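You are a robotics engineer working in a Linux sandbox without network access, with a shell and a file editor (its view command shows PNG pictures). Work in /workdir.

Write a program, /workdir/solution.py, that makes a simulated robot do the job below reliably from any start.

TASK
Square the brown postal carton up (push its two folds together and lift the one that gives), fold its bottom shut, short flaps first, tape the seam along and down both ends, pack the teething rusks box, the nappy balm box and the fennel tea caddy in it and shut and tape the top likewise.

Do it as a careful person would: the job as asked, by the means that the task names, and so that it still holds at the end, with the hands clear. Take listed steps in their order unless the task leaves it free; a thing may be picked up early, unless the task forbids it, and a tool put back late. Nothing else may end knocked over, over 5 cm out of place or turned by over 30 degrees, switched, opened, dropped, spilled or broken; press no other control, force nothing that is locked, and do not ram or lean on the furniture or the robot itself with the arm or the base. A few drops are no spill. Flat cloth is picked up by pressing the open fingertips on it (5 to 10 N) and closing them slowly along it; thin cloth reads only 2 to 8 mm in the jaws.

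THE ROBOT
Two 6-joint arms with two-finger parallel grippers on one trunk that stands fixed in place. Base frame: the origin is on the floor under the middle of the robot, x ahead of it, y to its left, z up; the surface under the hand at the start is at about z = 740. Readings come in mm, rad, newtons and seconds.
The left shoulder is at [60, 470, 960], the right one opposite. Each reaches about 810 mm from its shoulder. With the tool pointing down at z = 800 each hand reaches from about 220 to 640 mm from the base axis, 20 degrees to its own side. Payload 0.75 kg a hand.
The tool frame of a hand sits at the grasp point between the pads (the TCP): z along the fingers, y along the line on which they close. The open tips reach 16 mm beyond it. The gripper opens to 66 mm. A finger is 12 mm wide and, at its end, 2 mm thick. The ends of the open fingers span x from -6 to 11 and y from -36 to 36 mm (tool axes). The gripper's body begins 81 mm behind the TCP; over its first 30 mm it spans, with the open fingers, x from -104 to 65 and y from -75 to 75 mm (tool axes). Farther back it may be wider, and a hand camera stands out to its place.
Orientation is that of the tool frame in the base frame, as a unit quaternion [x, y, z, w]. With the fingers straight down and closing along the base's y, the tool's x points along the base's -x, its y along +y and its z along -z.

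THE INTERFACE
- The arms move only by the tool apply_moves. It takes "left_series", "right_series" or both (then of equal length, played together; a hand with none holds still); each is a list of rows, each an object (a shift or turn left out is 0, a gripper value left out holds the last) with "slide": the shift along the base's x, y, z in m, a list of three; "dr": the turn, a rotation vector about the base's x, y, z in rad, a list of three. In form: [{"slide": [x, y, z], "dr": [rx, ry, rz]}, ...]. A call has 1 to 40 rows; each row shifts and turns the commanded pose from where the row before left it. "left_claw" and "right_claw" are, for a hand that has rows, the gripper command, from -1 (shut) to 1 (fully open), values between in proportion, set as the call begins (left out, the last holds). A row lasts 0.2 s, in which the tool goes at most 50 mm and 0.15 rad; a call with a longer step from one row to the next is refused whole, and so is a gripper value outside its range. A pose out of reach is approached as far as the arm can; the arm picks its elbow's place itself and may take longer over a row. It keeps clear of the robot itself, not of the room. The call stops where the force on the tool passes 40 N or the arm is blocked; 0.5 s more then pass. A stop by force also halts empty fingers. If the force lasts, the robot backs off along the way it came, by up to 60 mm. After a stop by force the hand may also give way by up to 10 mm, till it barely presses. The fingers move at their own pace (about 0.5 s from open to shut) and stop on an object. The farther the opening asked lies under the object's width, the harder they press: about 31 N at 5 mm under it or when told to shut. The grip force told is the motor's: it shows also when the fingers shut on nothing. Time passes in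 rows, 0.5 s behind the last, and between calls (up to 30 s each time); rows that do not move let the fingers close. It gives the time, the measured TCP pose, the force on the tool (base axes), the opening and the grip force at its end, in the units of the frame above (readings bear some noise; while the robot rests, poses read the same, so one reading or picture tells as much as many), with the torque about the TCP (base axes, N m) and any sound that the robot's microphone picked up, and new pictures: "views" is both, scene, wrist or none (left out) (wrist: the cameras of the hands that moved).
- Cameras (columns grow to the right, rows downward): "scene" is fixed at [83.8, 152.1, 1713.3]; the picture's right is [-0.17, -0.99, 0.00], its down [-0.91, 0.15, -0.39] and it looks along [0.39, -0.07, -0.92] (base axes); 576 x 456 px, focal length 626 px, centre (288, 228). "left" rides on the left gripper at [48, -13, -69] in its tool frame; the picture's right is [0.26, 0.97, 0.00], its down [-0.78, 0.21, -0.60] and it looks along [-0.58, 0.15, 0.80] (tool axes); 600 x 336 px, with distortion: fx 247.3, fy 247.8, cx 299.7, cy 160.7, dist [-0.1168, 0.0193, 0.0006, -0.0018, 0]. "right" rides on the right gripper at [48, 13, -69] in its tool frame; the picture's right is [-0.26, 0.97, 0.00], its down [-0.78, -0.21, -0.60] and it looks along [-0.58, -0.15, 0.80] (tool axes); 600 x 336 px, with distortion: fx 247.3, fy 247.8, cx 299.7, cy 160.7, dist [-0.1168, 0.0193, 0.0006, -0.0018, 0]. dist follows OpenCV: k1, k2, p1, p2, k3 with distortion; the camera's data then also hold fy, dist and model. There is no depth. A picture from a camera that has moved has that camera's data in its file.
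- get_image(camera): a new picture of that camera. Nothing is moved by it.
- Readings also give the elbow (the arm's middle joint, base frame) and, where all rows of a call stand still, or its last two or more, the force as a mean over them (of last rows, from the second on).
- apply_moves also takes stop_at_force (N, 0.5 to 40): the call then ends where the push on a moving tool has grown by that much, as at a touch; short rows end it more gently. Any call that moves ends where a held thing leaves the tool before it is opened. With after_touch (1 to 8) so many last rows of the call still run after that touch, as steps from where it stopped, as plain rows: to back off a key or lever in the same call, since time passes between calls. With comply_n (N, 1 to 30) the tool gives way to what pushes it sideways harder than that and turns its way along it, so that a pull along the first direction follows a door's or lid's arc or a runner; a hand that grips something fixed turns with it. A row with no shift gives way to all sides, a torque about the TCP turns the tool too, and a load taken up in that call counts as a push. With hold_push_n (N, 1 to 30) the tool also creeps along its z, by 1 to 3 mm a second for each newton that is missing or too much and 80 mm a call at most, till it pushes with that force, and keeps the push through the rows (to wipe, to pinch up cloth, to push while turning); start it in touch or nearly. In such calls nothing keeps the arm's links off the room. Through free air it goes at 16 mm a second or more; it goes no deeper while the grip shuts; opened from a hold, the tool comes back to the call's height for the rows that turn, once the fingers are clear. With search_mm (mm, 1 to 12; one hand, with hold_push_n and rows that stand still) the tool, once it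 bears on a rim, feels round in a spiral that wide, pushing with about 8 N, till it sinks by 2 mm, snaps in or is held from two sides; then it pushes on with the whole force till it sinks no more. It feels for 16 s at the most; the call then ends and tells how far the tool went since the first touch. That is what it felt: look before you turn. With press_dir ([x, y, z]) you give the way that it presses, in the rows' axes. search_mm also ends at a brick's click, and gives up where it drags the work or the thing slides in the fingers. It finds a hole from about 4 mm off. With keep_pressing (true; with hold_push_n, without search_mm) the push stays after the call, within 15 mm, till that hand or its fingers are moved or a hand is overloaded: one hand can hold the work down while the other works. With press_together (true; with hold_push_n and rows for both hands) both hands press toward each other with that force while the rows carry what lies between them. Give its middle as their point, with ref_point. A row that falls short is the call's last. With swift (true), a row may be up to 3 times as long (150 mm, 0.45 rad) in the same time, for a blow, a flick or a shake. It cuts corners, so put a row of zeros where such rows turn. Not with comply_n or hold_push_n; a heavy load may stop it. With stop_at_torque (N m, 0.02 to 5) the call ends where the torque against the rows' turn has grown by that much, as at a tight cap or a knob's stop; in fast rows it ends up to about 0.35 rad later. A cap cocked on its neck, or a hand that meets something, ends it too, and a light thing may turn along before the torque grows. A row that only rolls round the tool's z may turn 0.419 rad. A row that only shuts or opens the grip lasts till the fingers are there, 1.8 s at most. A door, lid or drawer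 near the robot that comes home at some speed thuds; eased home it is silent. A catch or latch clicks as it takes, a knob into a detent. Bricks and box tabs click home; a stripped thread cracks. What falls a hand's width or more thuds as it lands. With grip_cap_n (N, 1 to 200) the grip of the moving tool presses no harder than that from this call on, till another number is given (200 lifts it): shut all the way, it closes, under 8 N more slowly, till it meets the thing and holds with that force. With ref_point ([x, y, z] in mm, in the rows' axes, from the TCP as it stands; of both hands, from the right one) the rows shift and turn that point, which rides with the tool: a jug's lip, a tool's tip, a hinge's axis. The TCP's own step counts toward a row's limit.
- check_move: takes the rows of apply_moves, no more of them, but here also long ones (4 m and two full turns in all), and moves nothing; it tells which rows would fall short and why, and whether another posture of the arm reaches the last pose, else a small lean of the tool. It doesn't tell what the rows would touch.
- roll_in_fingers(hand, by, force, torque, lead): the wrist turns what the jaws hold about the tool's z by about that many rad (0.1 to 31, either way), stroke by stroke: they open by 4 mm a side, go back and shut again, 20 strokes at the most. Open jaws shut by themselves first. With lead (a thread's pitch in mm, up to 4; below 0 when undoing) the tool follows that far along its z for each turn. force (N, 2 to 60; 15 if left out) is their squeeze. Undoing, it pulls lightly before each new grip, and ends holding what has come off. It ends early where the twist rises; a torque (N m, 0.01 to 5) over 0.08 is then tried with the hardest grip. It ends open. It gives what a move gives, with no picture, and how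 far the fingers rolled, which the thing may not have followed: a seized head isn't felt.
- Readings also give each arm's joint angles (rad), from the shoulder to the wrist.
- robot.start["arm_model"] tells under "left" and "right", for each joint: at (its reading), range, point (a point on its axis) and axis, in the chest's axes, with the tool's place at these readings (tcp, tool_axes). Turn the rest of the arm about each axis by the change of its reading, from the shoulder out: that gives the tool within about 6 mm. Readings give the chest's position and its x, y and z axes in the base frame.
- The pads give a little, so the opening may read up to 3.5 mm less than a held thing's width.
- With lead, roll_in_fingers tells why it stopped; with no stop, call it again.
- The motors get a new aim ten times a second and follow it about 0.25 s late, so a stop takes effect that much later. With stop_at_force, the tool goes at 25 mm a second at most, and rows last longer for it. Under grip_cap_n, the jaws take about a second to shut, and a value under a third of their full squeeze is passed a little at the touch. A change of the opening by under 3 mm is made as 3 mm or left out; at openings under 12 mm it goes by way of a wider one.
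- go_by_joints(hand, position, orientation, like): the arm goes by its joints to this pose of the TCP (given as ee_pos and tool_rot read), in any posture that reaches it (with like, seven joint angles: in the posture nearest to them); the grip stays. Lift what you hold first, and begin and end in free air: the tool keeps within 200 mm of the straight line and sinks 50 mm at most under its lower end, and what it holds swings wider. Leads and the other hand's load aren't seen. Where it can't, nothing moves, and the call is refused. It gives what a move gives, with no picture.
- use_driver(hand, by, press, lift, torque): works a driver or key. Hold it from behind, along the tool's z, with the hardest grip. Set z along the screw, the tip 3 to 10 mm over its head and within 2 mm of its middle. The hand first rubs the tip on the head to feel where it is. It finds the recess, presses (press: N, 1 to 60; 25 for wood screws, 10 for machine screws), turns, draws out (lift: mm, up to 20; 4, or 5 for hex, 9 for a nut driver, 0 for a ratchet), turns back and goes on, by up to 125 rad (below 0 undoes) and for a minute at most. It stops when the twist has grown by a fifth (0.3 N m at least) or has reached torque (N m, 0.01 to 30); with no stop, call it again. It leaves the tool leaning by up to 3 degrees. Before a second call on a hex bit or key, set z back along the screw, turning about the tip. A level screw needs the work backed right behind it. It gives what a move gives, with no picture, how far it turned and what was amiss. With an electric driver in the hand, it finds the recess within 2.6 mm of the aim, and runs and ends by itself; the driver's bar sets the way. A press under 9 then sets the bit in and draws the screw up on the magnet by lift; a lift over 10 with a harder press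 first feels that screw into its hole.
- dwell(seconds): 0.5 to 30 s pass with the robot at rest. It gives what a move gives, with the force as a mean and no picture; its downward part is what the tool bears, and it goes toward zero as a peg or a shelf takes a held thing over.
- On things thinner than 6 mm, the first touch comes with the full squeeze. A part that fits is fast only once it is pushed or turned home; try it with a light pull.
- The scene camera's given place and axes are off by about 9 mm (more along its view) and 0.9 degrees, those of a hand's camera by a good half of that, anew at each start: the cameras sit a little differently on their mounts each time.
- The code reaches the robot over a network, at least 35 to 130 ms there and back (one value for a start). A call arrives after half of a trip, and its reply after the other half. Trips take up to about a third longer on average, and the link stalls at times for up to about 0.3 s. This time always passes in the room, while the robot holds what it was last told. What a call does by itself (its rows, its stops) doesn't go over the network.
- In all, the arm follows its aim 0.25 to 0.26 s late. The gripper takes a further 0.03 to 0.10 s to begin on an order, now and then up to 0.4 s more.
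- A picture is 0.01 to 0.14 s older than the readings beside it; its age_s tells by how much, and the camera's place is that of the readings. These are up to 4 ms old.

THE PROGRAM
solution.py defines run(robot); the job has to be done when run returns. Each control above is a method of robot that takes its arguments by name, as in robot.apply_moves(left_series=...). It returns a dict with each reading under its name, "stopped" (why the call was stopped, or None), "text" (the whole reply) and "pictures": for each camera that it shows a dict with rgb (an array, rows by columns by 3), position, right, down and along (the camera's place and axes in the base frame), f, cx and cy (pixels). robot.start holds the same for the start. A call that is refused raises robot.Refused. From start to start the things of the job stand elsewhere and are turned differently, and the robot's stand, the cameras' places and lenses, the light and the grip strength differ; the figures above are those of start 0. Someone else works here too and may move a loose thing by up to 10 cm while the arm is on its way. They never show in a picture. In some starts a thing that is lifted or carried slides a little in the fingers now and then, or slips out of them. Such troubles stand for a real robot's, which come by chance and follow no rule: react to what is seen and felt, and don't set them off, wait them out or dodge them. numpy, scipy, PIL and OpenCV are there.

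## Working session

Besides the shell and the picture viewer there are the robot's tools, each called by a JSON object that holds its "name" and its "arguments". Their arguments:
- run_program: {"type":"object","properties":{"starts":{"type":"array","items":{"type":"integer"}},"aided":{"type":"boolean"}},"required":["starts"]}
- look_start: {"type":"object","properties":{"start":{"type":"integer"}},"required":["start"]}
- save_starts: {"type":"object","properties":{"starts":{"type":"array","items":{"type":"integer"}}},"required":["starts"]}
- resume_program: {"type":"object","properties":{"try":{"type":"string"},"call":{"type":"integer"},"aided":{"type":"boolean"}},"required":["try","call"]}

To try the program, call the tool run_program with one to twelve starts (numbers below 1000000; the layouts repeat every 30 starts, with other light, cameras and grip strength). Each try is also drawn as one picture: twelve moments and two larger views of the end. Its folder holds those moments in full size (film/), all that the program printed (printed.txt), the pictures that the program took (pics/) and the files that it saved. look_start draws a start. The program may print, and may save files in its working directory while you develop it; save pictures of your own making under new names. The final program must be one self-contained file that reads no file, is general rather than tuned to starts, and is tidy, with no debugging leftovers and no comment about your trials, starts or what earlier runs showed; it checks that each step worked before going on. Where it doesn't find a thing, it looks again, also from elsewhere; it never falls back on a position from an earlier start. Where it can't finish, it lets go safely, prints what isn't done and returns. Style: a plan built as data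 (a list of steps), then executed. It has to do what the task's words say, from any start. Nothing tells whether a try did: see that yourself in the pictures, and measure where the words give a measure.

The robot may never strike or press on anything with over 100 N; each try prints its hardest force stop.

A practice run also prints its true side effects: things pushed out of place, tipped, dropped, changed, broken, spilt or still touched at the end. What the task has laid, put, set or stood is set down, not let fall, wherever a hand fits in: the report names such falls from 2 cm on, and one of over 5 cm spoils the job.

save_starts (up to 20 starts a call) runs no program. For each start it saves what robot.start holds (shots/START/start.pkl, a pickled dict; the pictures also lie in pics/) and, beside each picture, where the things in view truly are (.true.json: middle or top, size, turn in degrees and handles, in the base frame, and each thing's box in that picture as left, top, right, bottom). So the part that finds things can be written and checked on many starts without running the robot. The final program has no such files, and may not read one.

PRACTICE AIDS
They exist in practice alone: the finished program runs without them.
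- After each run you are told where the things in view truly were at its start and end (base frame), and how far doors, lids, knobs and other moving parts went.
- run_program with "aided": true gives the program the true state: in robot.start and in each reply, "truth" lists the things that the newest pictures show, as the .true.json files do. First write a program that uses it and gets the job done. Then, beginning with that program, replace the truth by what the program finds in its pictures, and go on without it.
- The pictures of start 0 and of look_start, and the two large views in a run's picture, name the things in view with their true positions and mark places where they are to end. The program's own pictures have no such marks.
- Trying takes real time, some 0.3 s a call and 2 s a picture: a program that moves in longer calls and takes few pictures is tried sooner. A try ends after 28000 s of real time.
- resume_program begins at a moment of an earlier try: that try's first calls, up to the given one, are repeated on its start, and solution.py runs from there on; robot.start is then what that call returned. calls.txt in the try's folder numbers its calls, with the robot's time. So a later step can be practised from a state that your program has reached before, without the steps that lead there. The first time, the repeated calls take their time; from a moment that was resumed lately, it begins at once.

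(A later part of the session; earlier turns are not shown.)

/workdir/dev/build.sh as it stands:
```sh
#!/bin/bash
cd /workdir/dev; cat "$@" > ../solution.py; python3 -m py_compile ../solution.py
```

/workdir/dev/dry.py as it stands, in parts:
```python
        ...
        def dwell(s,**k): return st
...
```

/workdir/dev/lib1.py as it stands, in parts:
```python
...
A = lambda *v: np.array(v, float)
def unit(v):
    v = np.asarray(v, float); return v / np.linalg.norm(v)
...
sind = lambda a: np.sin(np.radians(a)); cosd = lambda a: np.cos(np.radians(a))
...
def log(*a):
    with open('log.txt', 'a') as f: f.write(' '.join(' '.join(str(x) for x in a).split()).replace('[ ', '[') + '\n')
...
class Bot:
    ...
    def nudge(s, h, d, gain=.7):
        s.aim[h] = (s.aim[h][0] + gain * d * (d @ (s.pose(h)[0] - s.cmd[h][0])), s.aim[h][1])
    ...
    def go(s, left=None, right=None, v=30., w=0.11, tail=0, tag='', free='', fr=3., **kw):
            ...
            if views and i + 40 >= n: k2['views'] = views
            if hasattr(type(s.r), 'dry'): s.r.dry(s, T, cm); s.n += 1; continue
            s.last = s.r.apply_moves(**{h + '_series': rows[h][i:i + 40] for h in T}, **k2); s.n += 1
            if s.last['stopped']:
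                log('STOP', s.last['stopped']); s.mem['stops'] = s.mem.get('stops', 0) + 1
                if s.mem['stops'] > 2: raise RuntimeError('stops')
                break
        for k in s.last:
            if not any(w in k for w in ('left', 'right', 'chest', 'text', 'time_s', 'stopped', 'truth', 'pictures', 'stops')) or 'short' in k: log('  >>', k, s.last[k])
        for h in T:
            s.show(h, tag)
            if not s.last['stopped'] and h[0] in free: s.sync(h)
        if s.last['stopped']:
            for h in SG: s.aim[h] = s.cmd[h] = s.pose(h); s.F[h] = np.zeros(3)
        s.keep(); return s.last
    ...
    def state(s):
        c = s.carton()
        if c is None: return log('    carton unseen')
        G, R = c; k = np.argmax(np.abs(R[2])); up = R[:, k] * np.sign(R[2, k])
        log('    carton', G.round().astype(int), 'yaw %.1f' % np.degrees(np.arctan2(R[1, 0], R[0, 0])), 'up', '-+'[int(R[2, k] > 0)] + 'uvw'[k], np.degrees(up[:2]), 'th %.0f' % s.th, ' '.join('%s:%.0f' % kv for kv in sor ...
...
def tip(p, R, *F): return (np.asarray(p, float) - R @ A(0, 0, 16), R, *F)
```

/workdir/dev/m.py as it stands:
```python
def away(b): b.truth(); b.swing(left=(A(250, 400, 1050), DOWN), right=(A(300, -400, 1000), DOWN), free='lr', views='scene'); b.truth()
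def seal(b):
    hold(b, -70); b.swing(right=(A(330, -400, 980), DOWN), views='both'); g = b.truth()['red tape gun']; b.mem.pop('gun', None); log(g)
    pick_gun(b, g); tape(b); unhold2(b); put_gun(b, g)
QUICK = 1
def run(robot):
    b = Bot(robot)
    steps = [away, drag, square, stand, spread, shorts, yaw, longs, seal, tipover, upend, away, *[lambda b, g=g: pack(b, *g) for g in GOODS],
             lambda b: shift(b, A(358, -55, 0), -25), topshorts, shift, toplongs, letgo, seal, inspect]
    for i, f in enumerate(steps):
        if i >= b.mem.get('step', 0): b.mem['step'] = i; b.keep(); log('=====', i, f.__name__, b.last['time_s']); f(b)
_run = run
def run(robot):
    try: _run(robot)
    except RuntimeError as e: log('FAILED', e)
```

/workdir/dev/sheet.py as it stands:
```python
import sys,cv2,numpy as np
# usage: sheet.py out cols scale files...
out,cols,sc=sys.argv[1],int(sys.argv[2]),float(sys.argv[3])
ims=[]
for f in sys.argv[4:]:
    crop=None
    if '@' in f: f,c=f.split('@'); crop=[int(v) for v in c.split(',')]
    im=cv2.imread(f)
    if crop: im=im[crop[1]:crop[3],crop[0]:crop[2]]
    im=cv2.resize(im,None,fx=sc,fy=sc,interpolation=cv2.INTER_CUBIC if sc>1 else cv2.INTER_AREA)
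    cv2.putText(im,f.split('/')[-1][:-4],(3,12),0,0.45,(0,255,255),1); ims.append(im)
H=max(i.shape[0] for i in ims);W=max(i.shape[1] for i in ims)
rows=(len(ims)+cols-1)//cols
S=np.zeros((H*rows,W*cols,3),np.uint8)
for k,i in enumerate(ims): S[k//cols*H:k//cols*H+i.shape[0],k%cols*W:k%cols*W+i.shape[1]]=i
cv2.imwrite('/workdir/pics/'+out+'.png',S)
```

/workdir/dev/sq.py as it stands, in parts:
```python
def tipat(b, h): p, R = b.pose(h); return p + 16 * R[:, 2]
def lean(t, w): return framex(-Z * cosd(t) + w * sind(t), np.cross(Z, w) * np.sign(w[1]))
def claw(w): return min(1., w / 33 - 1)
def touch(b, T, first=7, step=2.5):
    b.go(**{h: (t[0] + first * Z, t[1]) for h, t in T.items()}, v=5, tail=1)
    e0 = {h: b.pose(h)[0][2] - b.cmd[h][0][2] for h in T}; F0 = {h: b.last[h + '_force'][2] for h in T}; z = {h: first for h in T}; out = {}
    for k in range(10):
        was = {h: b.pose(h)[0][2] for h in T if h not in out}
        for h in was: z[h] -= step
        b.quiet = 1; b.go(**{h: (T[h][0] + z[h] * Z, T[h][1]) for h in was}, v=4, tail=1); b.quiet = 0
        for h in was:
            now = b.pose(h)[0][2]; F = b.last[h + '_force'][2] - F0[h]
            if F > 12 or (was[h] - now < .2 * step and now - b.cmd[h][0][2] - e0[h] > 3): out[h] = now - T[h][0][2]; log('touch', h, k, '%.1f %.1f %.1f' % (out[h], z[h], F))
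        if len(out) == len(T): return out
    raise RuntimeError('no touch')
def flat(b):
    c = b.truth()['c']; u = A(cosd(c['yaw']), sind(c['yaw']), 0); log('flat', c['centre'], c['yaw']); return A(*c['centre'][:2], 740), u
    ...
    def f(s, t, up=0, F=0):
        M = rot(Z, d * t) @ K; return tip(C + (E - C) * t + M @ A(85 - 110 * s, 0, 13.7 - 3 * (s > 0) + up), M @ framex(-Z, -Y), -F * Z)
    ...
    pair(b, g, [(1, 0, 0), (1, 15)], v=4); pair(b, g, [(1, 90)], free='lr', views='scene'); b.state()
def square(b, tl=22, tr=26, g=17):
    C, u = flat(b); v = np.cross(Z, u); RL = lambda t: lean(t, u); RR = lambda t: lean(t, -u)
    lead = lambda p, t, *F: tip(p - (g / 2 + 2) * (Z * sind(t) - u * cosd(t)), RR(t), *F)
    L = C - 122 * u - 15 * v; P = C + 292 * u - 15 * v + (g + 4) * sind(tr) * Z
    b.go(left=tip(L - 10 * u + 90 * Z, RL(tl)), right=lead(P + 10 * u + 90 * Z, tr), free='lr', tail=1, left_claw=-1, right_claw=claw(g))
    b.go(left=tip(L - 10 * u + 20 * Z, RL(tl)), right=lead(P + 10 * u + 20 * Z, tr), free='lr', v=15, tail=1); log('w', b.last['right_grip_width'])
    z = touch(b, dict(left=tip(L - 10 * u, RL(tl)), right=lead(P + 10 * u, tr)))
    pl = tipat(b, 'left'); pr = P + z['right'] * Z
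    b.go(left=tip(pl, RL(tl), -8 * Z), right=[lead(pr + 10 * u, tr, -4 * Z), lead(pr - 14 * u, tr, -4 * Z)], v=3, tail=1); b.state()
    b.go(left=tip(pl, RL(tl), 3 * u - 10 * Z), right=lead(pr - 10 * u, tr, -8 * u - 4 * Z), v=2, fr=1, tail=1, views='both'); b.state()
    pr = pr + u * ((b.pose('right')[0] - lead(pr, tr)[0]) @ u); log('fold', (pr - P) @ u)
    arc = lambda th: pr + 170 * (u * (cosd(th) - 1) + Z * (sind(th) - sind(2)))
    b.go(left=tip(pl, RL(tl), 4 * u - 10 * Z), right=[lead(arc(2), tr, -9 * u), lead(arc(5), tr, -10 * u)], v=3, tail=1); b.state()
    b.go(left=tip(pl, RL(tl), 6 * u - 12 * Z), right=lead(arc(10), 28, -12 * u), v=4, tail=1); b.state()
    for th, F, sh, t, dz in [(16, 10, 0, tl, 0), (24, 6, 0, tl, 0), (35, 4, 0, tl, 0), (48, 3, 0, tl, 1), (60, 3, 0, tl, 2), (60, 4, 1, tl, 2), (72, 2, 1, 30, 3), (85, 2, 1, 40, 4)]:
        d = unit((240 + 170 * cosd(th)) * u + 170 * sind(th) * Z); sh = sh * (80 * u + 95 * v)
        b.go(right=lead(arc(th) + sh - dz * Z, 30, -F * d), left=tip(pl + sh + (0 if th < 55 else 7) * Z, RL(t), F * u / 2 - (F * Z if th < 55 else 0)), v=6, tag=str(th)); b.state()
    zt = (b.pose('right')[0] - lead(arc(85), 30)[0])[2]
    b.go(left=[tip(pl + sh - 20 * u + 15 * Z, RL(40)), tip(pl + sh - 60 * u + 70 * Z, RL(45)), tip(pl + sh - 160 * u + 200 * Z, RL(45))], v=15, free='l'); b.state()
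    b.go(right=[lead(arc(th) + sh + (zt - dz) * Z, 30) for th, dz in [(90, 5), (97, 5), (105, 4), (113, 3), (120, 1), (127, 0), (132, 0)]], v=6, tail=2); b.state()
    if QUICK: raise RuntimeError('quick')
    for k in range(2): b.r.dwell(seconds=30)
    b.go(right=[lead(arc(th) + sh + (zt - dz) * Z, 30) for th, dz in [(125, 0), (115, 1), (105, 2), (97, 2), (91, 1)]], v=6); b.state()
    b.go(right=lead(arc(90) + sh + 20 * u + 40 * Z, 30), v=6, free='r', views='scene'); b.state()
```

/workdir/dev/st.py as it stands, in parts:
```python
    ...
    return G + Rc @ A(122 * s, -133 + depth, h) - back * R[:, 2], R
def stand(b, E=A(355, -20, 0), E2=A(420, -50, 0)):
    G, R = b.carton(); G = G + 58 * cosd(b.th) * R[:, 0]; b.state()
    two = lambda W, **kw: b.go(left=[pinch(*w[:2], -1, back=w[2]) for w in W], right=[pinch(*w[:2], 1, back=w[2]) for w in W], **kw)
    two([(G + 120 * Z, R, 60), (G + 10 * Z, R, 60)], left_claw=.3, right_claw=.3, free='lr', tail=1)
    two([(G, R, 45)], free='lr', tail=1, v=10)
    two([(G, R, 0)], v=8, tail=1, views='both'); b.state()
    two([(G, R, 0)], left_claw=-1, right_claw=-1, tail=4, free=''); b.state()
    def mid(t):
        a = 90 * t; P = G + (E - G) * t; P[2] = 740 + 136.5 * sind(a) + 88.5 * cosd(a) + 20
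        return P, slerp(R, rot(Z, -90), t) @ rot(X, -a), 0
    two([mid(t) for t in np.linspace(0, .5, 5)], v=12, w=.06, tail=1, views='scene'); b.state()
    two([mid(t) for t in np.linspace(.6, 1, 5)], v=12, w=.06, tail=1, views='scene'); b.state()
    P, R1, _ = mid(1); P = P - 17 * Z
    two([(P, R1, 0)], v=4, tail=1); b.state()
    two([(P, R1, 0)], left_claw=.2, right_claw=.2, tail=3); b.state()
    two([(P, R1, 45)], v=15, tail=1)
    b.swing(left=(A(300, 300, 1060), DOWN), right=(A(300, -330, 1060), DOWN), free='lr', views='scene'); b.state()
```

```bash
cd /workdir; dev/L 4 | cut -c1-110
```

```text
===== 1 drag 4.0
flat [418.0, 31.0, 742.0] -75.0
2 l [410 56 784] e [-1.7 0.7 -2.5] 0.2 F [2 -2 3]
2 r [467 -158 790] e [-1.9 -0.1 0. ] 0.3 F [1 1 3]
3 l [409 57 772] e [-2.8 1.8 -1.9] 0.5 F [-4 5 3]
3 r [467 -157 776] e [-1.6 0.4 -0.5] 0.3 F [2 2 4]
touch left 2 2.1 -0.5 6.9
touch right 4 -1.2 -5.5 7.4
carton [441 -53 747] yaw -74.9 up +w [-0. 0.1] th 2
9 l [326 49 769] e [10.7 4.3 0.1] 1.3 F [10 -10 6]
9 r [321 -176 769] e [5.7 -1.1 0.6] 0.8 F [9 6 5]
carton [328 -66 747] yaw -90.6 up +w [-0. 0.1] th 2
10 l [314 44 785] e [-0.9 -1.2 0.8] 0.6 F [1 -2 -6]
10 r [316 -174 783] e [0.6 0.5 -0.9] 0.3 F [1 1 -6]
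11 l [314 45 859] e [-0.5 -0.4 0.2] 0.4 F [0 0 -6]
11 r [316 -174 857] e [0.7 0.7 -1.7] 0.3 F [1 0 -6]
carton [327 -66 748] yaw -90.2 up +w [0. 0.3] th 2
===== 2 square 23.3
flat [328.0, 20.0, 742.0] -90.0
12 l [315 157 846] e [1.7 -1. 1.4] 0.3 F [8 -6 -3]
12 r [313 -300 848] e [-0.2 -1.1 -0.8] 0.5 F [6 3 -4]
13 l [314 158 774] e [0.8 0.2 -0.7] 0.3 F [2 -2 4]
13 r [313 -299 779] e [0.3 -0.9 0.3] 0.2 F [0 0 4]
w 17.0
14 l [314 159 761] e [0.7 1.1 -0.4] 0.2 F [2 0 3]
14 r [311 -299 766] e [-2.1 -0.9 -0.3] 0.6 F [-3 -1 6]
touch left 2 2.8 -0.5 13.8
touch right 4 -1.6 -5.5 20.5
STOP stopped in row 11 (right hand): the force on the tool passed its limit at 46 N (the readings are from aft
20 l [314 160 758] e [-0.8 0.6 0.2] 0.3 F [-3 2 4]
20 r [313 -299 758] e [0. -24.3 0.1] 3.0 F [-2 0 2]
carton [327 -66 748] yaw -90.2 up +w [0. 0.3] th 2
21 l [313 159 758] e [-1.7 -0.4 0.3] 0.3 F [-1 2 3]
21 r [312 -266 762] e [-1.5 12.4 4.5] 1.8 F [-3 -2 5]
carton [328 -53 747] yaw -91.7 up +w [-0.5 -0.3] th 2
fold -22.351275834766454
22 l [313 159 758] e [-1.8 -0.3 0.3] 0.6 F [-3 6 6]
22 r [317 -256 774] e [3.8 9.3 7.5] 1.7 F [2 -4 -9]
carton [331 -52 752] yaw -91.0 up +w [-0.4 1.2] th 2
23 l [313 159 758] e [-1.7 -0.3 0.3] 0.6 F [-3 9 11]
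23 r [314 -256 787] e [1.3 7.5 6.5] 1.5 F [6 -6 -8]
carton [330 -52 759] yaw -91.3 up +w [-0.4 3. ] th 2
24 16 l [313 159 758] e [-1.7 -0. 0.3] 0.5 F [-2 8 4]
24 16 r [315 -255 801] e [1.7 5.1 3.6] 1.0 F [6 -5 -8]
carton [330 -51 766] yaw -91.2 up +w [-0.4 5.1] th 2
25 24 l [316 162 758] e [1.6 2.6 0.6] 0.2 F [0 4 -3]
25 24 r [318 -251 822] e [4.7 1. 2.1] 1.1 F [1 -7 -7]
carton [333 -47 777] yaw -91.4 up +w [-0. 8.1] th 2
26 35 l [321 166 758] e [6. 6.4 0.4] 0.4 F [2 7 -4]
26 35 r [321 -242 849] e [7.8 -6.1 1.6] 1.7 F [1 -10 -6]
carton [337 -41 790] yaw -91.6 up +w [-0.2 11.9] th 2
27 48 l [325 169 758] e [10.1 10.3 0.6] 0.9 F [2 11 -4]
27 48 r [334 -231 876] e [20.8 -20.2 0.7] 3.4 F [1 -20 -2]
carton [345 -33 804] yaw -90.5 up +w [-0.3 15.7] th 2
28 60 l [325 178 758] e [10.7 18.6 -6.5] 1.4 F [5 13 -11]
28 60 r [346 -214 897] e [32.8 -32.7 1.8] 5.1 F [1 -28 2]
carton [351 -20 814] yaw -88.9 up +w [-0.4 18.7] th 2
STOP stopped in row 4 (left hand): the force on the tool passed its limit at 45 N (the readings are from after
29 60 l [326 178 758] e [-83.5 98.8 -6.8] 2.5 F [3 -1 4]
29 60 r [348 -216 896] e [-60.1 46.2 0.7] 3.6 F [5 1 1]
carton [353 -20 814] yaw -88.7 up +w [-0.8 18.5] th 2
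30 72 l [412 77 770] e [1.9 -4.4 6.2] 1.2 F [-6 6 4]
30 72 r [405 -223 914] e [-2.7 6.3 5.2] 1.0 F [-8 -2 0]
carton [363 -77 747] yaw -94.5 up +w [-0.2 -0.2] th 2
31 85 l [412 78 769] e [2.1 -5.2 6.8] 1.5 F [2 -1 3]
31 85 r [405 -186 921] e [-2.6 5.7 5.2] 0.8 F [-7 -3 0]
carton [363 -77 747] yaw -94.6 up +w [0.3 -0.1] th 2
32 l [413 241 958] e [3.7 -3.6 3.5] 1.3 F [0 -1 -7]
carton [363 -75 747] yaw -94.5 up +w [0.2 -0.2] th 2
33 r [408 -60 883] e [0.3 2.9 5.3] 1.2 F [-8 -7 1]
carton [363 -76 747] yaw -94.5 up +w [0.3 -0.1] th 2
FAILED quick
```

```bash
cd /workdir; ls runs/068_start10/pics | grep png; python3 dev/sheet.py a 2 1.6 $(ls runs/068_start10/pics/*right.png | tail -1)@150,80,450,336 $(ls runs/068_start10/pics/*left.png | tail -1)@150,80,450,336
```

```text
000_left.png
000_right.png
000_scene.png
001_scene.png
013_scene.png
025_left.png
025_right.png
025_scene.png
```

View /workdir/pics/a.png

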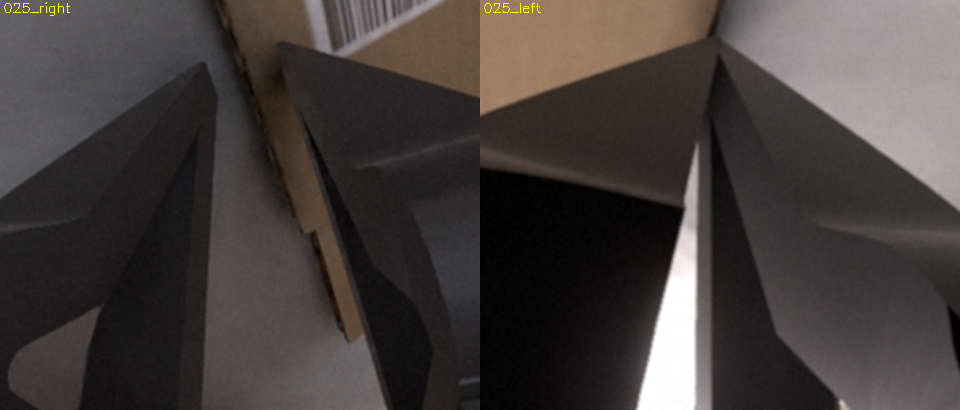

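```bash
cd /workdir/dev
python3 - <<'E'
s=open('sq.py').read()
i=s.index('def square')
s=s[:i]+'''def square(b, tl=22, tr=22, g=6):
    C, u = flat(b); v = np.cross(Z, u); RL = lambda t: lean(t, u); RR = lambda t: lean(t, -u)
    L = C - 125 * u - 15 * v + (g / 2 + 2) * sind(tl) * Z; P = C + 292 * u - 15 * v + 2 * sind(tr) * Z
    b.go(left=tip(L - 10 * u + 90 * Z, RL(tl)), right=tip(P + 12 * u + 90 * Z, RR(tr)), free='lr', tail=1, left_claw=claw(g), right_claw=-1)
    b.go(left=tip(L - 10 * u + 20 * Z, RL(tl)), right=tip(P + 12 * u + 20 * Z, RR(tr)), free='lr', v=15, tail=1)
    z = touch(b, dict(left=tip(L - 10 * u, RL(tl)), right=tip(P + 12 * u, RR(tr))))
    pl = tipat(b, 'left'); floor = tipat(b, 'right')[2]
    b.go(left=tip(pl, RL(tl), -8 * Z), right=tip(A(*(P + 14 * u)[:2], floor + 8), RR(tr)), v=4, tail=1)
    for lift in (8.5, 10, 7, 8.5):
        pr = A(*P[:2], floor + lift)
        for k in range(4):
            b.go(right=tip(pr + 12 * u, RR(tr)), v=4); b.go(right=tip(pr + 6 * u, RR(tr)), v=2, tail=1); b.nudge('right', Z, 1)
            if abs(tipat(b, 'right')[2] - pr[2]) < .8: break
        for d in range(-8, -50, -4):
            b.quiet = 1; b.go(right=tip(pr + d * u, RR(tr)), v=2, tail=1); b.quiet = 0
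            if (tipat(b, 'right') - pr) @ u - d > 3.5: break
        log('fold', d, '%.1f %.1f' % ((tipat(b, 'right') - pr) @ u, tipat(b, 'right')[2] - floor)); b.state()
        pr = pr + u * ((tipat(b, 'right') - pr) @ u)
        arc = lambda th: pr + 170 * (u * (cosd(th) - 1) + Z * (sind(th) - sind(2)))
        b.go(left=tip(pl, RL(tl), 3 * u - 10 * Z), right=tip(pr, RR(tr), -6 * u), v=2, fr=1, tail=1)
        b.go(left=[tip(pl, RL(tl), 4 * u - 10 * Z), tip(pl, RL(tl), 6 * u - 12 * Z)], right=[tip(arc(10), RR(28), -7 * u), tip(arc(10), RR(28), -13 * u)], v=5, tail=2); b.state()
        for th, F in ((16, 10), (24, 6), (35, 4)):
            d = unit((240 + 170 * cosd(th)) * u + 170 * sind(th) * Z)
            b.go(right=tip(arc(th), RR(28), -F * d), left=tip(pl, RL(tl), F * u / 2 - F * Z), v=6, tail=th == 35, tag=str(th)); b.state()
        log('off', (tipat(b, 'right') - arc(35)) @ u)
        break
    for th, F, sh, t, dz in [(48, 3, 0, tl, 1), (60, 3, 0, tl, 2), (60, 4, 1, tl, 2), (72, 2, 1, 30, 3), (85, 2, 1, 40, 4)]:
        d = unit((240 + 170 * cosd(th)) * u + 170 * sind(th) * Z); up = 7 * (sh > 0); sh = sh * (80 * u + 95 * v)
        if up and th == 60: b.go(left=tip(pl + 5 * Z, RL(t), u), v=2)
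        b.go(right=tip(arc(th) + sh - dz * Z, RR(30), -F * d), left=tip(pl + sh + up * Z, RL(t), F * u / 2 - (0 if up else F * Z)), v=6, tag=str(th)); b.state()
    zt = tipat(b, 'right')[2] - arc(85)[2]
    b.go(left=[tip(pl + sh - 20 * u + 15 * Z, RL(40)), tip(pl + sh - 60 * u + 70 * Z, RL(45)), tip(pl + sh - 160 * u + 200 * Z, RL(45))], v=15, free='l'); b.state()
    b.go(right=[tip(arc(th) + sh + (zt - dz) * Z, RR(30)) for th, dz in [(90, 5), (97, 5), (105, 4), (113, 3), (120, 1), (127, 0), (132, 0)]], v=6, tail=2); b.state()
    if QUICK: raise RuntimeError('quick')
    for k in range(2): b.r.dwell(seconds=30)
    b.go(right=[tip(arc(th) + sh + (zt - dz) * Z, RR(30)) for th, dz in [(125, 0), (115, 1), (105, 2), (97, 2), (91, 1)]], v=6); b.state()
    b.go(right=tip(arc(90) + sh + 20 * u + 40 * Z, RR(30)), v=6, free='r', views='scene'); b.state()
'''
open('sq.py','w').write(s)
s=open('lib1.py').read()
s=s.replace("'pictures', 'stops'))","'pictures', 'stops', 'arm_model', 'heard'))")
open('lib1.py','w').write(s)
E
./build.sh $(cat FILES); python3 dry.py 067 0 v 2>&1 | tail -2
```

```text
!! reach right [515.2 -22.7 902.6]
FAILED reach
```

{"name": "run_program", "arguments": {"starts": [10], "aided": true}}

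```text
start 10: the program ran to its end; ended at 78 s after 41 calls; force stops 0; side effects: parcel right is still touched; parcel back is still touched; picture: runs/069_start10/film.png
truly, at the start (base frame, mm): brown postal carton middle [418.0, 31.0, 742.0], turned -75.0 degrees; teething rusks box middle [473.0, 301.0, 779.0], turned -91.0 degrees; brown postal carton inside top [375.0, 19.0, 828.0], turned -75.0 degrees; nappy balm box middle [298.0, 303.0, 761.0], turned -87.0 degrees; fennel tea caddy middle [386.0, 302.0, 780.0], turned -91.0 degrees; brown postal carton front bottom flap middle [328.0, 6.0, 742.0], turned to 0.0 degrees (shut 90.0, open 0.0); brown postal carton left bottom flap middle [322.0, 41.0, 749.0], turned to 0.0 degrees (shut 90.0, open 0.0); brown postal carton left wall middle [409.0, 64.0, 749.0], turned to 2.0 degrees (shut 90.0, open 0.0); brown postal carton back bottom flap middle [372.0, -158.0, 752.0], turned to 0.0 degrees (shut 90.0, open 0.0); brown postal carton back wall middle [463.0, -133.0, 752.0], turned to 178.0 degrees (shut 90.0, open 0.0); brown postal carton left top flap middle [496.0, 88.0, 749.0], turned to 0.0 degrees (shut 90.0, open 0.0); brown postal carton front top flap middle [509.0, 55.0, 742.0], turned to 0.0 degrees (shut 90.0, open 0.0); brown postal carton back top flap middle [553.0, -109.0, 752.0], turned to 0.0 degrees (shut 90.0, open 0.0); cream goods tray middle [388.0, 302.0, 747.0], turned -91.0 degrees; red tape gun middle [455.0, -378.0, 769.0], turned -7.0 degrees
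truly, at the end (base frame, mm): brown postal carton middle [417.0, -46.0, 742.0], turned -91.0 degrees; teething rusks box middle [473.0, 301.0, 779.0], turned -91.0 degrees; brown postal carton inside top [372.0, -45.0, 828.0], turned -91.0 degrees; nappy balm box middle [298.0, 303.0, 761.0], turned -87.0 degrees; fennel tea caddy middle [386.0, 302.0, 780.0], turned -91.0 degrees; brown postal carton right wall middle [416.0, -109.0, 807.0], turned to 132.6 degrees (shut 90.0, open 0.0); brown postal carton right bottom flap middle [326.0, -108.0, 807.0], turned to -0.0 degrees (shut 90.0, open 0.0); brown postal carton back wall middle [418.0, 69.0, 870.0], turned to 47.4 degrees (shut 90.0, open 0.0); brown postal carton right top flap middle [506.0, -111.0, 807.0], turned to -0.0 degrees (shut 90.0, open 0.0); brown postal carton back bottom flap middle [325.0, 71.0, 870.0], turned to 0.0 degrees (shut 90.0, open 0.0); brown postal carton back top flap middle [512.0, 68.0, 870.0], turned to 0.0 degrees (shut 90.0, open 0.0); brown postal carton front bottom flap middle [323.0, -45.0, 742.0], turned to 0.1 degrees (shut 90.0, open 0.0); brown postal carton front top flap middle [511.0, -47.0, 742.0], turned to 0.6 degrees (shut 90.0, open 0.0); brown postal carton left wall middle [419.0, 133.0, 805.0], turned to 132.6 degrees (shut 90.0, open 0.0); brown postal carton left bottom flap middle [329.0, 134.0, 805.0], turned to 0.0 degrees (shut 90.0, open 0.0); brown postal carton left top flap middle [509.0, 132.0, 805.0], turned to 0.0 degrees (shut 90.0, open 0.0)
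truly, parts that move: brown postal carton front bottom flap turns from 90 (shut) to 0 (open) degrees: 0 at the start, 0 to 0.1 on the way, 0.1 at the end; brown postal carton left bottom flap turns from 90 (shut) to 0 (open) degrees: 0 at the start, 0 to 0 on the way, 0 at the end; brown postal carton left wall turns from 90 (shut) to 0 (open) degrees: 2 at the start, 2 to 132.6 on the way, 132.6 at the end; brown postal carton back bottom flap turns from 90 (shut) to 0 (open) degrees: 0 at the start, 0 to 0 on the way, 0 at the end; brown postal carton back wall turns from 90 (shut) to 0 (open) degrees: 178 at the start, 47.4 to 178 on the way, 47.4 at the end; brown postal carton left top flap turns from 90 (shut) to 0 (open) degrees: 0 at the start, 0 to 0 on the way, 0 at the end; brown postal carton front top flap turns from 90 (shut) to 0 (open) degrees: 0 at the start, 0 to 0.6 on the way, 0.6 at the end; brown postal carton back top flap turns from 90 (shut) to 0 (open) degrees: 0 at the start, 0 to 0 on the way, 0 at the end
```

```bash
cd /workdir; dev/L 25 | cut -c1-110
```

```text
13 l [318 162 776] e [0.8 0.2 -0.6] 0.4 F [1 -1 3]
13 r [309 -290 776] e [-0.5 -1.2 0.4] 0.6 F [1 0 5]
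14 l [318 165 764] e [0. 2.4 -0.2] 0.5 F [0 1 3]
14 r [308 -290 763] e [-1.9 -0.8 0.5] 0.5 F [-1 0 5]
touch left 2 2.4 -0.5 10.7
touch right 4 -1.8 -5.5 16.7
20 l [318 165 759] e [-0.6 0.8 -0.1] 0.4 F [4 -7 5]
20 r [310 -291 762] e [0.2 -0.4 0.3] 0.3 F [5 4 -9]
21 r [308 -289 762] e [-1.8 -0.7 0.1] 0.5 F [3 1 -7]
22 r [308 -284 764] e [-1.6 -0.8 1.6] 0.4 F [-4 -3 2]
23 r [309 -289 763] e [-0.6 -0.1 0.6] 0.5 F [5 4 -4]
24 r [309 -284 763] e [-0.9 -0.9 0.7] 0.2 F [-5 -3 3]
fold -20 -15.6 6.1
carton [328 -50 747] yaw -92.7 up +w [0. 0.1] th 2
29 l [318 166 759] e [-0.9 1.9 -0.2] 0.5 F [0 4 10]
29 r [312 -259 762] e [1.5 1.7 -0.4] 0.4 F [1 -5 -8]
30 l [318 167 759] e [-0.7 2.4 -0.3] 0.3 F [-3 11 15]
30 r [313 -256 789] e [2.7 3.6 3.7] 1.7 F [2 -12 -3]
carton [325 -45 762] yaw -91.1 up +w [-0. 0.2] th 12
31 16 l [318 166 759] e [-0.7 1.8 -0.1] 0.3 F [-2 8 10]
31 16 r [312 -254 804] e [1.3 1.9 1. ] 1.1 F [0 -9 -7]
carton [325 -45 769] yaw -91.3 up +w [0. 0.3] th 17
32 24 l [318 166 759] e [-0.6 1.2 0.2] 0.5 F [-1 6 1]
32 24 r [311 -248 825] e [1.1 -0.2 -0. ] 0.9 F [0 -6 -7]
carton [324 -42 780] yaw -91.5 up +w [0. 0.3] th 25
33 35 l [320 166 759] e [1.3 2.1 0.1] 0.3 F [-2 4 -1]
33 35 r [311 -233 852] e [0.7 -1.3 -0.8] 0.5 F [0 -4 -6]
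carton [325 -34 794] yaw -92.1 up +w [0.4 0.7] th 34
off 1.164237497018983
34 48 l [320 167 759] e [1. 2.5 0.2] 0.4 F [0 3 -3]
34 48 r [312 -209 879] e [0.7 -2.1 -1.8] 0.3 F [0 -3 -6]
carton [325 -22 808] yaw -92.3 up +w [0.6 0.2] th 48
35 60 l [320 167 760] e [1.7 2.2 0.5] 0.3 F [3 1 -3]
35 60 r [313 -178 902] e [1.9 -0.1 1.6] 0.6 F [-5 -6 0]
carton [325 -7 819] yaw -92.5 up +w [0.6 -0.1] th 61
36 l [320 167 763] e [1.1 2.5 -1.2] 0.4 F [1 0 -8]
37 60 l [412 86 764] e [0.4 3.7 -2. ] 0.5 F [-11 11 2]
37 60 r [405 -258 902] e [-0.3 2.3 1.2] 0.8 F [-9 -5 2]
carton [418 -88 822] yaw -92.3 up +w [0. -1.1] th 63
38 72 l [411 87 763] e [-0.7 2.3 -2.4] 0.5 F [10 -6 -8]
38 72 r [408 -230 914] e [2. -2.5 0.3] 0.6 F [-5 -6 3]
carton [418 -74 827] yaw -91.6 up +w [-0. -1.] th 73
39 85 l [412 89 762] e [0. 1.9 -1.1] 0.6 F [2 0 2]
39 85 r [409 -190 923] e [2.6 -0.4 2.1] 0.8 F [-6 -6 5]
carton [418 -53 832] yaw -91.3 up +w [0. -1.6] th 87
40 l [416 247 955] e [0.6 -0.6 -0.9] 0.2 F [0 -1 -6]
carton [417 -52 829] yaw -90.7 up +w [0. 0.] th 86
41 r [408 -59 882] e [-0.1 1.9 1.7] 0.6 F [-6 -5 3]
carton [418 12 806] yaw -90.8 up +w [0. -0.1] th 133
FAILED quick
```

```bash
cd /workdir/dev; ls ../runs/069_start10/pics | head -12
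python3 - <<'E'
s=open('st.py').read()
s=s.replace("E=A(355, -20, 0)","E=A(345, -20, 0)").replace("two([(P, R1, 45)], v=15, tail=1)","two([(P, R1, 28)], v=15, tail=1)")
open('st.py','w').write(s)
s=open('m.py').read()
s=s.replace("QUICK = 1","QUICK = 0")
open('m.py','w').write(s)
E
./build.sh $(cat FILES)
```

```text
000_left.json
000_left.png
000_right.json
000_right.png
000_scene.json
000_scene.png
001_scene.json
001_scene.png
013_scene.json
013_scene.png
```

{"name": "run_program", "arguments": {"starts": [3], "aided": true}}

```text
start 3: the program ran to its end; ended at 250 s after 81 calls; force stops 0; side effects: none; picture: runs/070_start3/film.png
truly, at the start (base frame, mm): brown postal carton middle [441.0, 16.0, 742.0], turned -91.0 degrees; teething rusks box middle [494.0, 307.0, 779.0], turned -87.0 degrees; brown postal carton inside top [397.0, 17.0, 828.0], turned -91.0 degrees; nappy balm box middle [319.0, 299.0, 761.0], turned -83.0 degrees; fennel tea caddy middle [407.0, 303.0, 780.0], turned -87.0 degrees; brown postal carton front bottom flap middle [348.0, 18.0, 742.0], turned to 0.0 degrees (shut 90.0, open 0.0); brown postal carton left bottom flap middle [352.0, 53.0, 749.0], turned to 0.0 degrees (shut 90.0, open 0.0); brown postal carton back bottom flap middle [345.0, -152.0, 752.0], turned to 0.0 degrees (shut 90.0, open 0.0); brown postal carton left wall middle [442.0, 52.0, 749.0], turned to 2.0 degrees (shut 90.0, open 0.0); brown postal carton back wall middle [439.0, -153.0, 752.0], turned to 178.0 degrees (shut 90.0, open 0.0); brown postal carton front top flap middle [535.0, 15.0, 742.0], turned to 0.0 degrees (shut 90.0, open 0.0); brown postal carton left top flap middle [532.0, 50.0, 749.0], turned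 to 0.0 degrees (shut 90.0, open 0.0); brown postal carton back top flap middle [533.0, -155.0, 752.0], turned to 0.0 degrees (shut 90.0, open 0.0); cream goods tray middle [409.0, 303.0, 747.0], turned -87.0 degrees; red tape gun middle [460.0, -416.0, 769.0], turned 31.0 degrees
truly, at the end (base frame, mm): teething rusks box middle [494.0, 307.0, 779.0], turned -87.0 degrees; brown postal carton inside top [362.0, 57.0, 828.0], turned -95.0 degrees; nappy balm box middle [319.0, 299.0, 761.0], turned -83.0 degrees; fennel tea caddy middle [407.0, 303.0, 780.0], turned -87.0 degrees; brown postal carton back wall middle [393.0, -115.0, 766.0], turned to 173.2 degrees (shut 90.0, open 0.0); brown postal carton back bottom flap middle [300.0, -107.0, 765.0], turned to 0.2 degrees (shut 90.0, open 0.0); brown postal carton left bottom flap middle [320.0, 96.0, 756.0], turned to 0.0 degrees (shut 90.0, open 0.0); brown postal carton left wall middle [410.0, 89.0, 756.0], turned to 6.8 degrees (shut 90.0, open 0.0); brown postal carton front bottom flap middle [313.0, 61.0, 742.0], turned to 0.5 degrees (shut 90.0, open 0.0); brown postal carton right top flap middle [480.0, -158.0, 752.0], turned to -0.0 degrees (shut 90.0, open 0.0); brown postal carton back top flap middle [487.0, -122.0, 766.0], turned to 0.1 degrees (shut 90.0, open 0.0); brown postal carton left top flap middle [499.0, 82.0, 756.0], turned to 0.1 degrees (shut 90.0, open 0.0); brown postal carton front top flap middle [500.0, 46.0, 742.0], turned to 0.4 degrees (shut 90.0, open 0.0); red tape gun middle [460.0, -416.0, 769.0], turned 31.0 degrees; cream goods tray middle [409.0, 303.0, 747.0], turned -87.0 degrees; postal carton leaflet middle [807.0, -111.0, 873.0], turned -99.0 degrees
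truly, parts that move: brown postal carton front bottom flap turns from 90 (shut) to 0 (open) degrees: 0 at the start, 0 to 0.7 on the way, 0.5 at the end; brown postal carton left bottom flap turns from 90 (shut) to 0 (open) degrees: 0 at the start, 0 to 0 on the way, 0 at the end; brown postal carton back bottom flap turns from 90 (shut) to 0 (open) degrees: 0 at the start, 0 to 0.2 on the way, 0.2 at the end; brown postal carton left wall turns from 90 (shut) to 0 (open) degrees: 2 at the start, 2 to 89 on the way, 6.8 at the end; brown postal carton back wall turns from 90 (shut) to 0 (open) degrees: 178 at the start, 91 to 178 on the way, 173.2 at the end; brown postal carton front top flap turns from 90 (shut) to 0 (open) degrees: 0 at the start, 0 to 0.7 on the way, 0.4 at the end; brown postal carton left top flap turns from 90 (shut) to 0 (open) degrees: 0 at the start, 0 to 0.1 on the way, 0.1 at the end; brown postal carton back top flap turns from 90 (shut) to 0 (open) degrees: 0 at the start, 0 to 0.1 on the way, 0.1 at the end
```

```bash
cd /workdir; dev/L | grep -E "=====|carton|STOP|!!|FAIL|fold|off" | cut -c1-120 | awk '/=====/{if(l)print l; print; l=""; next} /carton/{l=$0; next} {print} END{print l}'
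```

```text
===== 0 away 0.0
===== 1 drag 4.2
carton [330 -60 748] yaw -90.4 up +w [-0. 0.3] th 2
===== 2 square 22.7
fold -24 -17.4 6.7
off 0.5193615095531642
carton [400 -25 777] yaw -94.8 up +w [0. 0.3] th 23
===== 3 stand 147.0
!! joints left [331.5 170.2 955.8] [43.6 -8.2 131.7 13.4 13.5 30.3] [51.8 -8.2 132.7 -38.2 13.1 84.2]
carton [400 -24 778] yaw -94.8 up +w [-0. 0.] th 23
===== 4 spread 171.8
carton [400 -24 777] yaw -94.8 up +w [0. 0.2] th 23
===== 5 shorts 189.5
carton [400 -31 755] yaw -94.6 up +w [0. 0.2] th 7
===== 6 yaw 231.0
!! joints right [405.5 -172.8 880.3] [37.7 12.1 126.3 128.8 7.9 -114.1] [40.1 10.6 128.6 166.7 6.3 -147.3]
!! joints right [369.7 -181.7 880.3] [51.7 7.5 133.4 256.3 19.4 -216.2] [51.7 7.5 133.4 256.3 19.4 -216.2]
!! joints right [358.7 -187. 891.7] [51.7 7.5 133.4 256.3 19.4 -216.2] [52.8 4. 135.2 262.4 19.8 -221.7]
carton [400 -31 755] yaw -94.6 up +w [0. 0.2] th 7
===== 7 longs 249.8
!! joints left [287.2 13.8 939.1] [67.2 13.9 103.2 -22.6 30.1 173.9] [69.1 14.1 103.3 -28.8 31.1 186.6]
!! joints right [411.5 -150.7 923.6] [44. 10.8 107.1 174.1 -37.4 -134.2] [42.9 13.7 101.8 177.7 -42.4 -137.5]
!! reach right [495.6 -98. 934. ]
FAILED reach
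```

```bash
cd /workdir; dev/L | sed -n '/^off/,/== 3/p' | cut -c1-110
```

```text
off 0.5193615095531642
35 48 l [315 171 752] e [1.1 2.3 0. ] 0.7 F [0 5 3]
35 48 r [320 -203 883] e [3.7 -1.8 0.4] 0.8 F [-1 -6 -1]
carton [333 -17 808] yaw -91.6 up +w [-0. -0.2] th 48
36 60 l [315 171 752] e [1.3 2.2 0. ] 0.5 F [0 5 2]
36 60 r [320 -171 907] e [4.4 1.4 4. ] 1.3 F [-6 -9 4]
carton [333 -1 820] yaw -91.7 up +w [0. -0.4] th 62
37 l [315 171 754] e [0.9 2.9 -3.7] 0.6 F [0 3 -8]
38 60 l [412 94 757] e [3.6 5.4 -2. ] 0.5 F [-10 11 3]
38 60 r [410 -249 903] e [-1.2 3.4 0.8] 0.7 F [-8 -5 3]
carton [426 -78 820] yaw -93.0 up +w [-0.1 -1.3] th 61
39 72 l [412 96 754] e [3.1 5.6 -4.5] 0.5 F [10 -4 -8]
39 72 r [414 -221 917] e [2.5 -1.2 1.1] 0.9 F [-7 -7 4]
carton [429 -65 828] yaw -92.9 up +w [-0.2 -1.6] th 72
40 85 l [413 97 756] e [4. 4. -1.1] 0.6 F [2 2 2]
40 85 r [414 -183 927] e [3.2 -0.2 4.1] 0.8 F [-5 -6 4]
carton [432 -47 836] yaw -94.4 up +w [-0.3 -3.6] th 89
41 l [409 254 947] e [0.3 -0.3 -2. ] 0.1 F [0 -1 -5]
carton [400 -25 777] yaw -94.8 up +w [0. 0.3] th 23
42 r [410 -53 883] e [-1.3 0.9 -0.6] 0.5 F [-8 -7 0]
carton [400 -25 777] yaw -94.8 up +w [0. 0.3] th 23
43 r [412 -164 927] e [1.4 0.3 0.4] 0.2 F [9 6 -2]
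carton [400 -25 777] yaw -94.8 up +w [0. 0.3] th 23
44 r [411 -187 966] e [-0.2 0.5 -0.9] 0.3 F [2 0 -6]
carton [400 -25 777] yaw -94.8 up +w [0. 0.3] th 23
===== 3 stand 147.0
```

```bash
cd /workdir/dev
python3 - <<'E'
s=open('sq.py').read()
i=s.index("    for th, F, sh, t, dz in [(48")
s=s[:i]+'''    for th, F, sh, t, t2, dz in [(48, 3, 0, tl, 30, 1), (60, 3, 0, tl, 30, 2), (60, 4, 1, tl, 30, 2), (72, 3, 1, 30, 38, 3), (80, 3, 1, 40, 45, 3)]:
        d = unit((240 + 170 * cosd(th)) * u + 170 * sind(th) * Z); up = 7 * (sh > 0); sh = sh * (80 * u + 95 * v)
        if up and th == 60: b.go(left=tip(pl + 5 * Z, RL(t), u), v=2)
        b.go(right=tip(arc(th) + sh - dz * Z, RR(t2), -F * d), left=tip(pl + sh + up * Z, RL(t), F * u / 2 - (0 if up else F * Z)), v=6, tag=str(th)); b.state()
    def vee(th, up=0, V=0, w=28):
        R = RR(90 - th / 2); H = (2.2 + V * cosd(th)) / sind(th) if V else 0
        return tip(arc(th) + sh + (1.5 + up) * Z + R[:, 2] * (w / 2 * cosd(th / 2) - 3.5) / sind(th / 2), R, -H * u - V * Z)
    b.go(right=tip(arc(80) + sh - 3 * Z, RR(45), -2 * u), right_claw=claw(28), tail=2); b.state()
    z = touch(b, dict(right=(*vee(80)[:2], -2 * u)))['right']; b.state()
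    b.go(right=[vee(80, z, 10), vee(84, z, 11)], v=3, tail=1); b.state()
    b.go(left=[tip(pl + sh - 15 * u + 12 * Z, RL(40)), tip(pl + sh - 35 * u + 40 * Z, RL(42))], right=[vee(88, z, 11), vee(94, z, 10)], v=5); b.state()
    b.go(left=tip(pl + sh - 160 * u + 200 * Z, RL(45)), v=25, free='l')
    b.go(right=[vee(th, z, V) for th, V in [(100, 9), (107, 8), (114, 7), (120, 6), (126, 5), (132, 5)]], v=6, tail=2); b.state()
    if QUICK: raise RuntimeError('quick')
    for k in range(2): b.r.dwell(seconds=30)
    b.go(right=[vee(th, z, V) for th, V in [(125, 3), (115, 3), (105, 3), (97, 3), (90, 2), (80, 0)]], v=6); b.state()
    b.go(right=(b.cmd['right'][0] + 25 * u + 40 * Z, None), v=8, free='r', views='scene'); b.state()
'''
s=s.replace("(t[0] + first * Z, t[1]) for","(t[0] + first * Z, *t[1:]) for").replace("(T[h][0] + z[h] * Z, T[h][1]) for h in was","(T[h][0] + z[h] * Z, *T[h][1:]) for h in was")
open('sq.py','w').write(s)
s=open('m.py').read()
s=s.replace("b.last['time_s']); f(b)","b.last['time_s']); f(b); check(b, f.__name__)")
s=s.replace("def run(robot):\n    b = Bot","def check(b, name):\n    if name in ('square', 'stand', 'spread', 'shorts', 'yaw', 'longs') and b.th < 70: raise RuntimeError('not square')\ndef run(robot):\n    b = Bot")
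open('m.py','w').write(s)
E
cat > LS <<'E'
#!/bin/bash
# short log of the last N runs: last carton line of each step
for d in $(ls -d /workdir/runs/* | tail -${1:-1}); do echo "## $d"; grep -E "=====|carton|STOP|!!|FAIL|fold|off|touch" $d/log.txt | cut -c1-130 | awk '/=====/{if(l)print "   " l; printf "%s %s %d |", $2,$3,$4; l=""; next} /^carton/{l=$0; next} {print} END{print l}'; done
E
chmod +x LS; ./build.sh $(cat FILES); python3 dry.py 069 11 v 2>&1 | tail -2
```

```text
48 r [407 -168 926] e [0. 0. 0.] 0.0 F [0 0 -6]
FAILED no touch
```

{"name": "run_program", "arguments": {"starts": [3], "aided": true}}

```text
start 3: the program ran to its end; ended at 431 s after 147 calls; force stops 3, the hardest at 58 N; side effects: parcel gun is still touched; parcel back bottom is still touched; parcel front bottom is still touched; picture: runs/071_start3/film.png
truly, at the start (base frame, mm): brown postal carton middle [441.0, 16.0, 742.0], turned -91.0 degrees; teething rusks box middle [494.0, 307.0, 779.0], turned -87.0 degrees; brown postal carton inside top [397.0, 17.0, 828.0], turned -91.0 degrees; nappy balm box middle [319.0, 299.0, 761.0], turned -83.0 degrees; fennel tea caddy middle [407.0, 303.0, 780.0], turned -87.0 degrees; brown postal carton front bottom flap middle [348.0, 18.0, 742.0], turned to 0.0 degrees (shut 90.0, open 0.0); brown postal carton left bottom flap middle [352.0, 53.0, 749.0], turned to 0.0 degrees (shut 90.0, open 0.0); brown postal carton back bottom flap middle [345.0, -152.0, 752.0], turned to 0.0 degrees (shut 90.0, open 0.0); brown postal carton left wall middle [442.0, 52.0, 749.0], turned to 2.0 degrees (shut 90.0, open 0.0); brown postal carton back wall middle [439.0, -153.0, 752.0], turned to 178.0 degrees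 (shut 90.0, open 0.0); brown postal carton front top flap middle [535.0, 15.0, 742.0], turned to 0.0 degrees (shut 90.0, open 0.0); brown postal carton left top flap middle [532.0, 50.0, 749.0], turned to 0.0 degrees (shut 90.0, open 0.0); brown postal carton back top flap middle [533.0, -155.0, 752.0], turned to 0.0 degrees (shut 90.0, open 0.0); cream goods tray middle [409.0, 303.0, 747.0], turned -87.0 degrees; red tape gun middle [460.0, -416.0, 769.0], turned 31.0 degrees
truly, at the end (base frame, mm): brown postal carton middle [353.0, -271.0, 874.0], turned -122.0 degrees; teething rusks box middle [494.0, 307.0, 779.0], turned -87.0 degrees; brown postal carton inside top [426.0, -317.0, 919.0], turned -122.0 degrees; nappy balm box middle [319.0, 299.0, 761.0], turned -83.0 degrees; fennel tea caddy middle [407.0, 303.0, 780.0], turned -87.0 degrees; brown postal carton right bottom flap middle [379.0, -395.0, 893.0], turned to 131.5 degrees (shut 90.0, open 0.0); brown postal carton right wall middle [361.0, -422.0, 875.0], turned to 88.5 degrees (shut 90.0, open 0.0); brown postal carton front bottom flap middle [351.0, -270.0, 968.0], turned to -1.8 degrees (shut 90.0, open 0.0); brown postal carton back bottom flap middle [461.0, -344.0, 924.0], turned to 91.5 degrees (shut 90.0, open 0.0); red tape gun middle [385.0, -313.0, 830.0], turned 38.0 degrees; brown postal carton back wall middle [498.0, -367.0, 875.0], turned to 91.5 degrees (shut 90.0, open 0.0); brown postal carton left bottom flap middle [467.0, -250.0, 910.0], turned to 104.9 degrees (shut 90.0, open 0.0); brown postal carton front top flap middle [344.0, -266.0, 782.0], turned to -15.3 degrees (shut 90.0, open 0.0); brown postal carton back top flap middle [492.0, -363.0, 782.0], turned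 to 11.1 degrees (shut 90.0, open 0.0); brown postal carton left wall middle [490.0, -216.0, 875.0], turned to 88.5 degrees (shut 90.0, open 0.0); brown postal carton left top flap middle [491.0, -216.0, 785.0], turned to -0.9 degrees (shut 90.0, open 0.0)
truly, parts that move: brown postal carton front bottom flap turns from 90 (shut) to 0 (open) degrees: 0 at the start, -28.2 to 90.7 on the way, -1.8 at the end; brown postal carton left bottom flap turns from 90 (shut) to 0 (open) degrees: 0 at the start, 0 to 158.6 on the way, 104.9 at the end; brown postal carton back bottom flap turns from 90 (shut) to 0 (open) degrees: 0 at the start, -31.2 to 92.3 on the way, 91.5 at the end; brown postal carton left wall turns from 90 (shut) to 0 (open) degrees: 2 at the start, 2 to 135 on the way, 88.5 at the end; brown postal carton back wall turns from 90 (shut) to 0 (open) degrees: 178 at the start, 45 to 178 on the way, 91.5 at the end; brown postal carton front top flap turns from 90 (shut) to 0 (open) degrees: 0 at the start, -15.3 to 2.7 on the way, -15.3 at the end; brown postal carton left top flap turns from 90 (shut) to 0 (open) degrees: 0 at the start, -0.9 to 0 on the way, -0.9 at the end; brown postal carton back top flap turns from 90 (shut) to 0 (open) degrees: 0 at the start, -7.7 to 11.2 on the way, 11.1 at the end
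```

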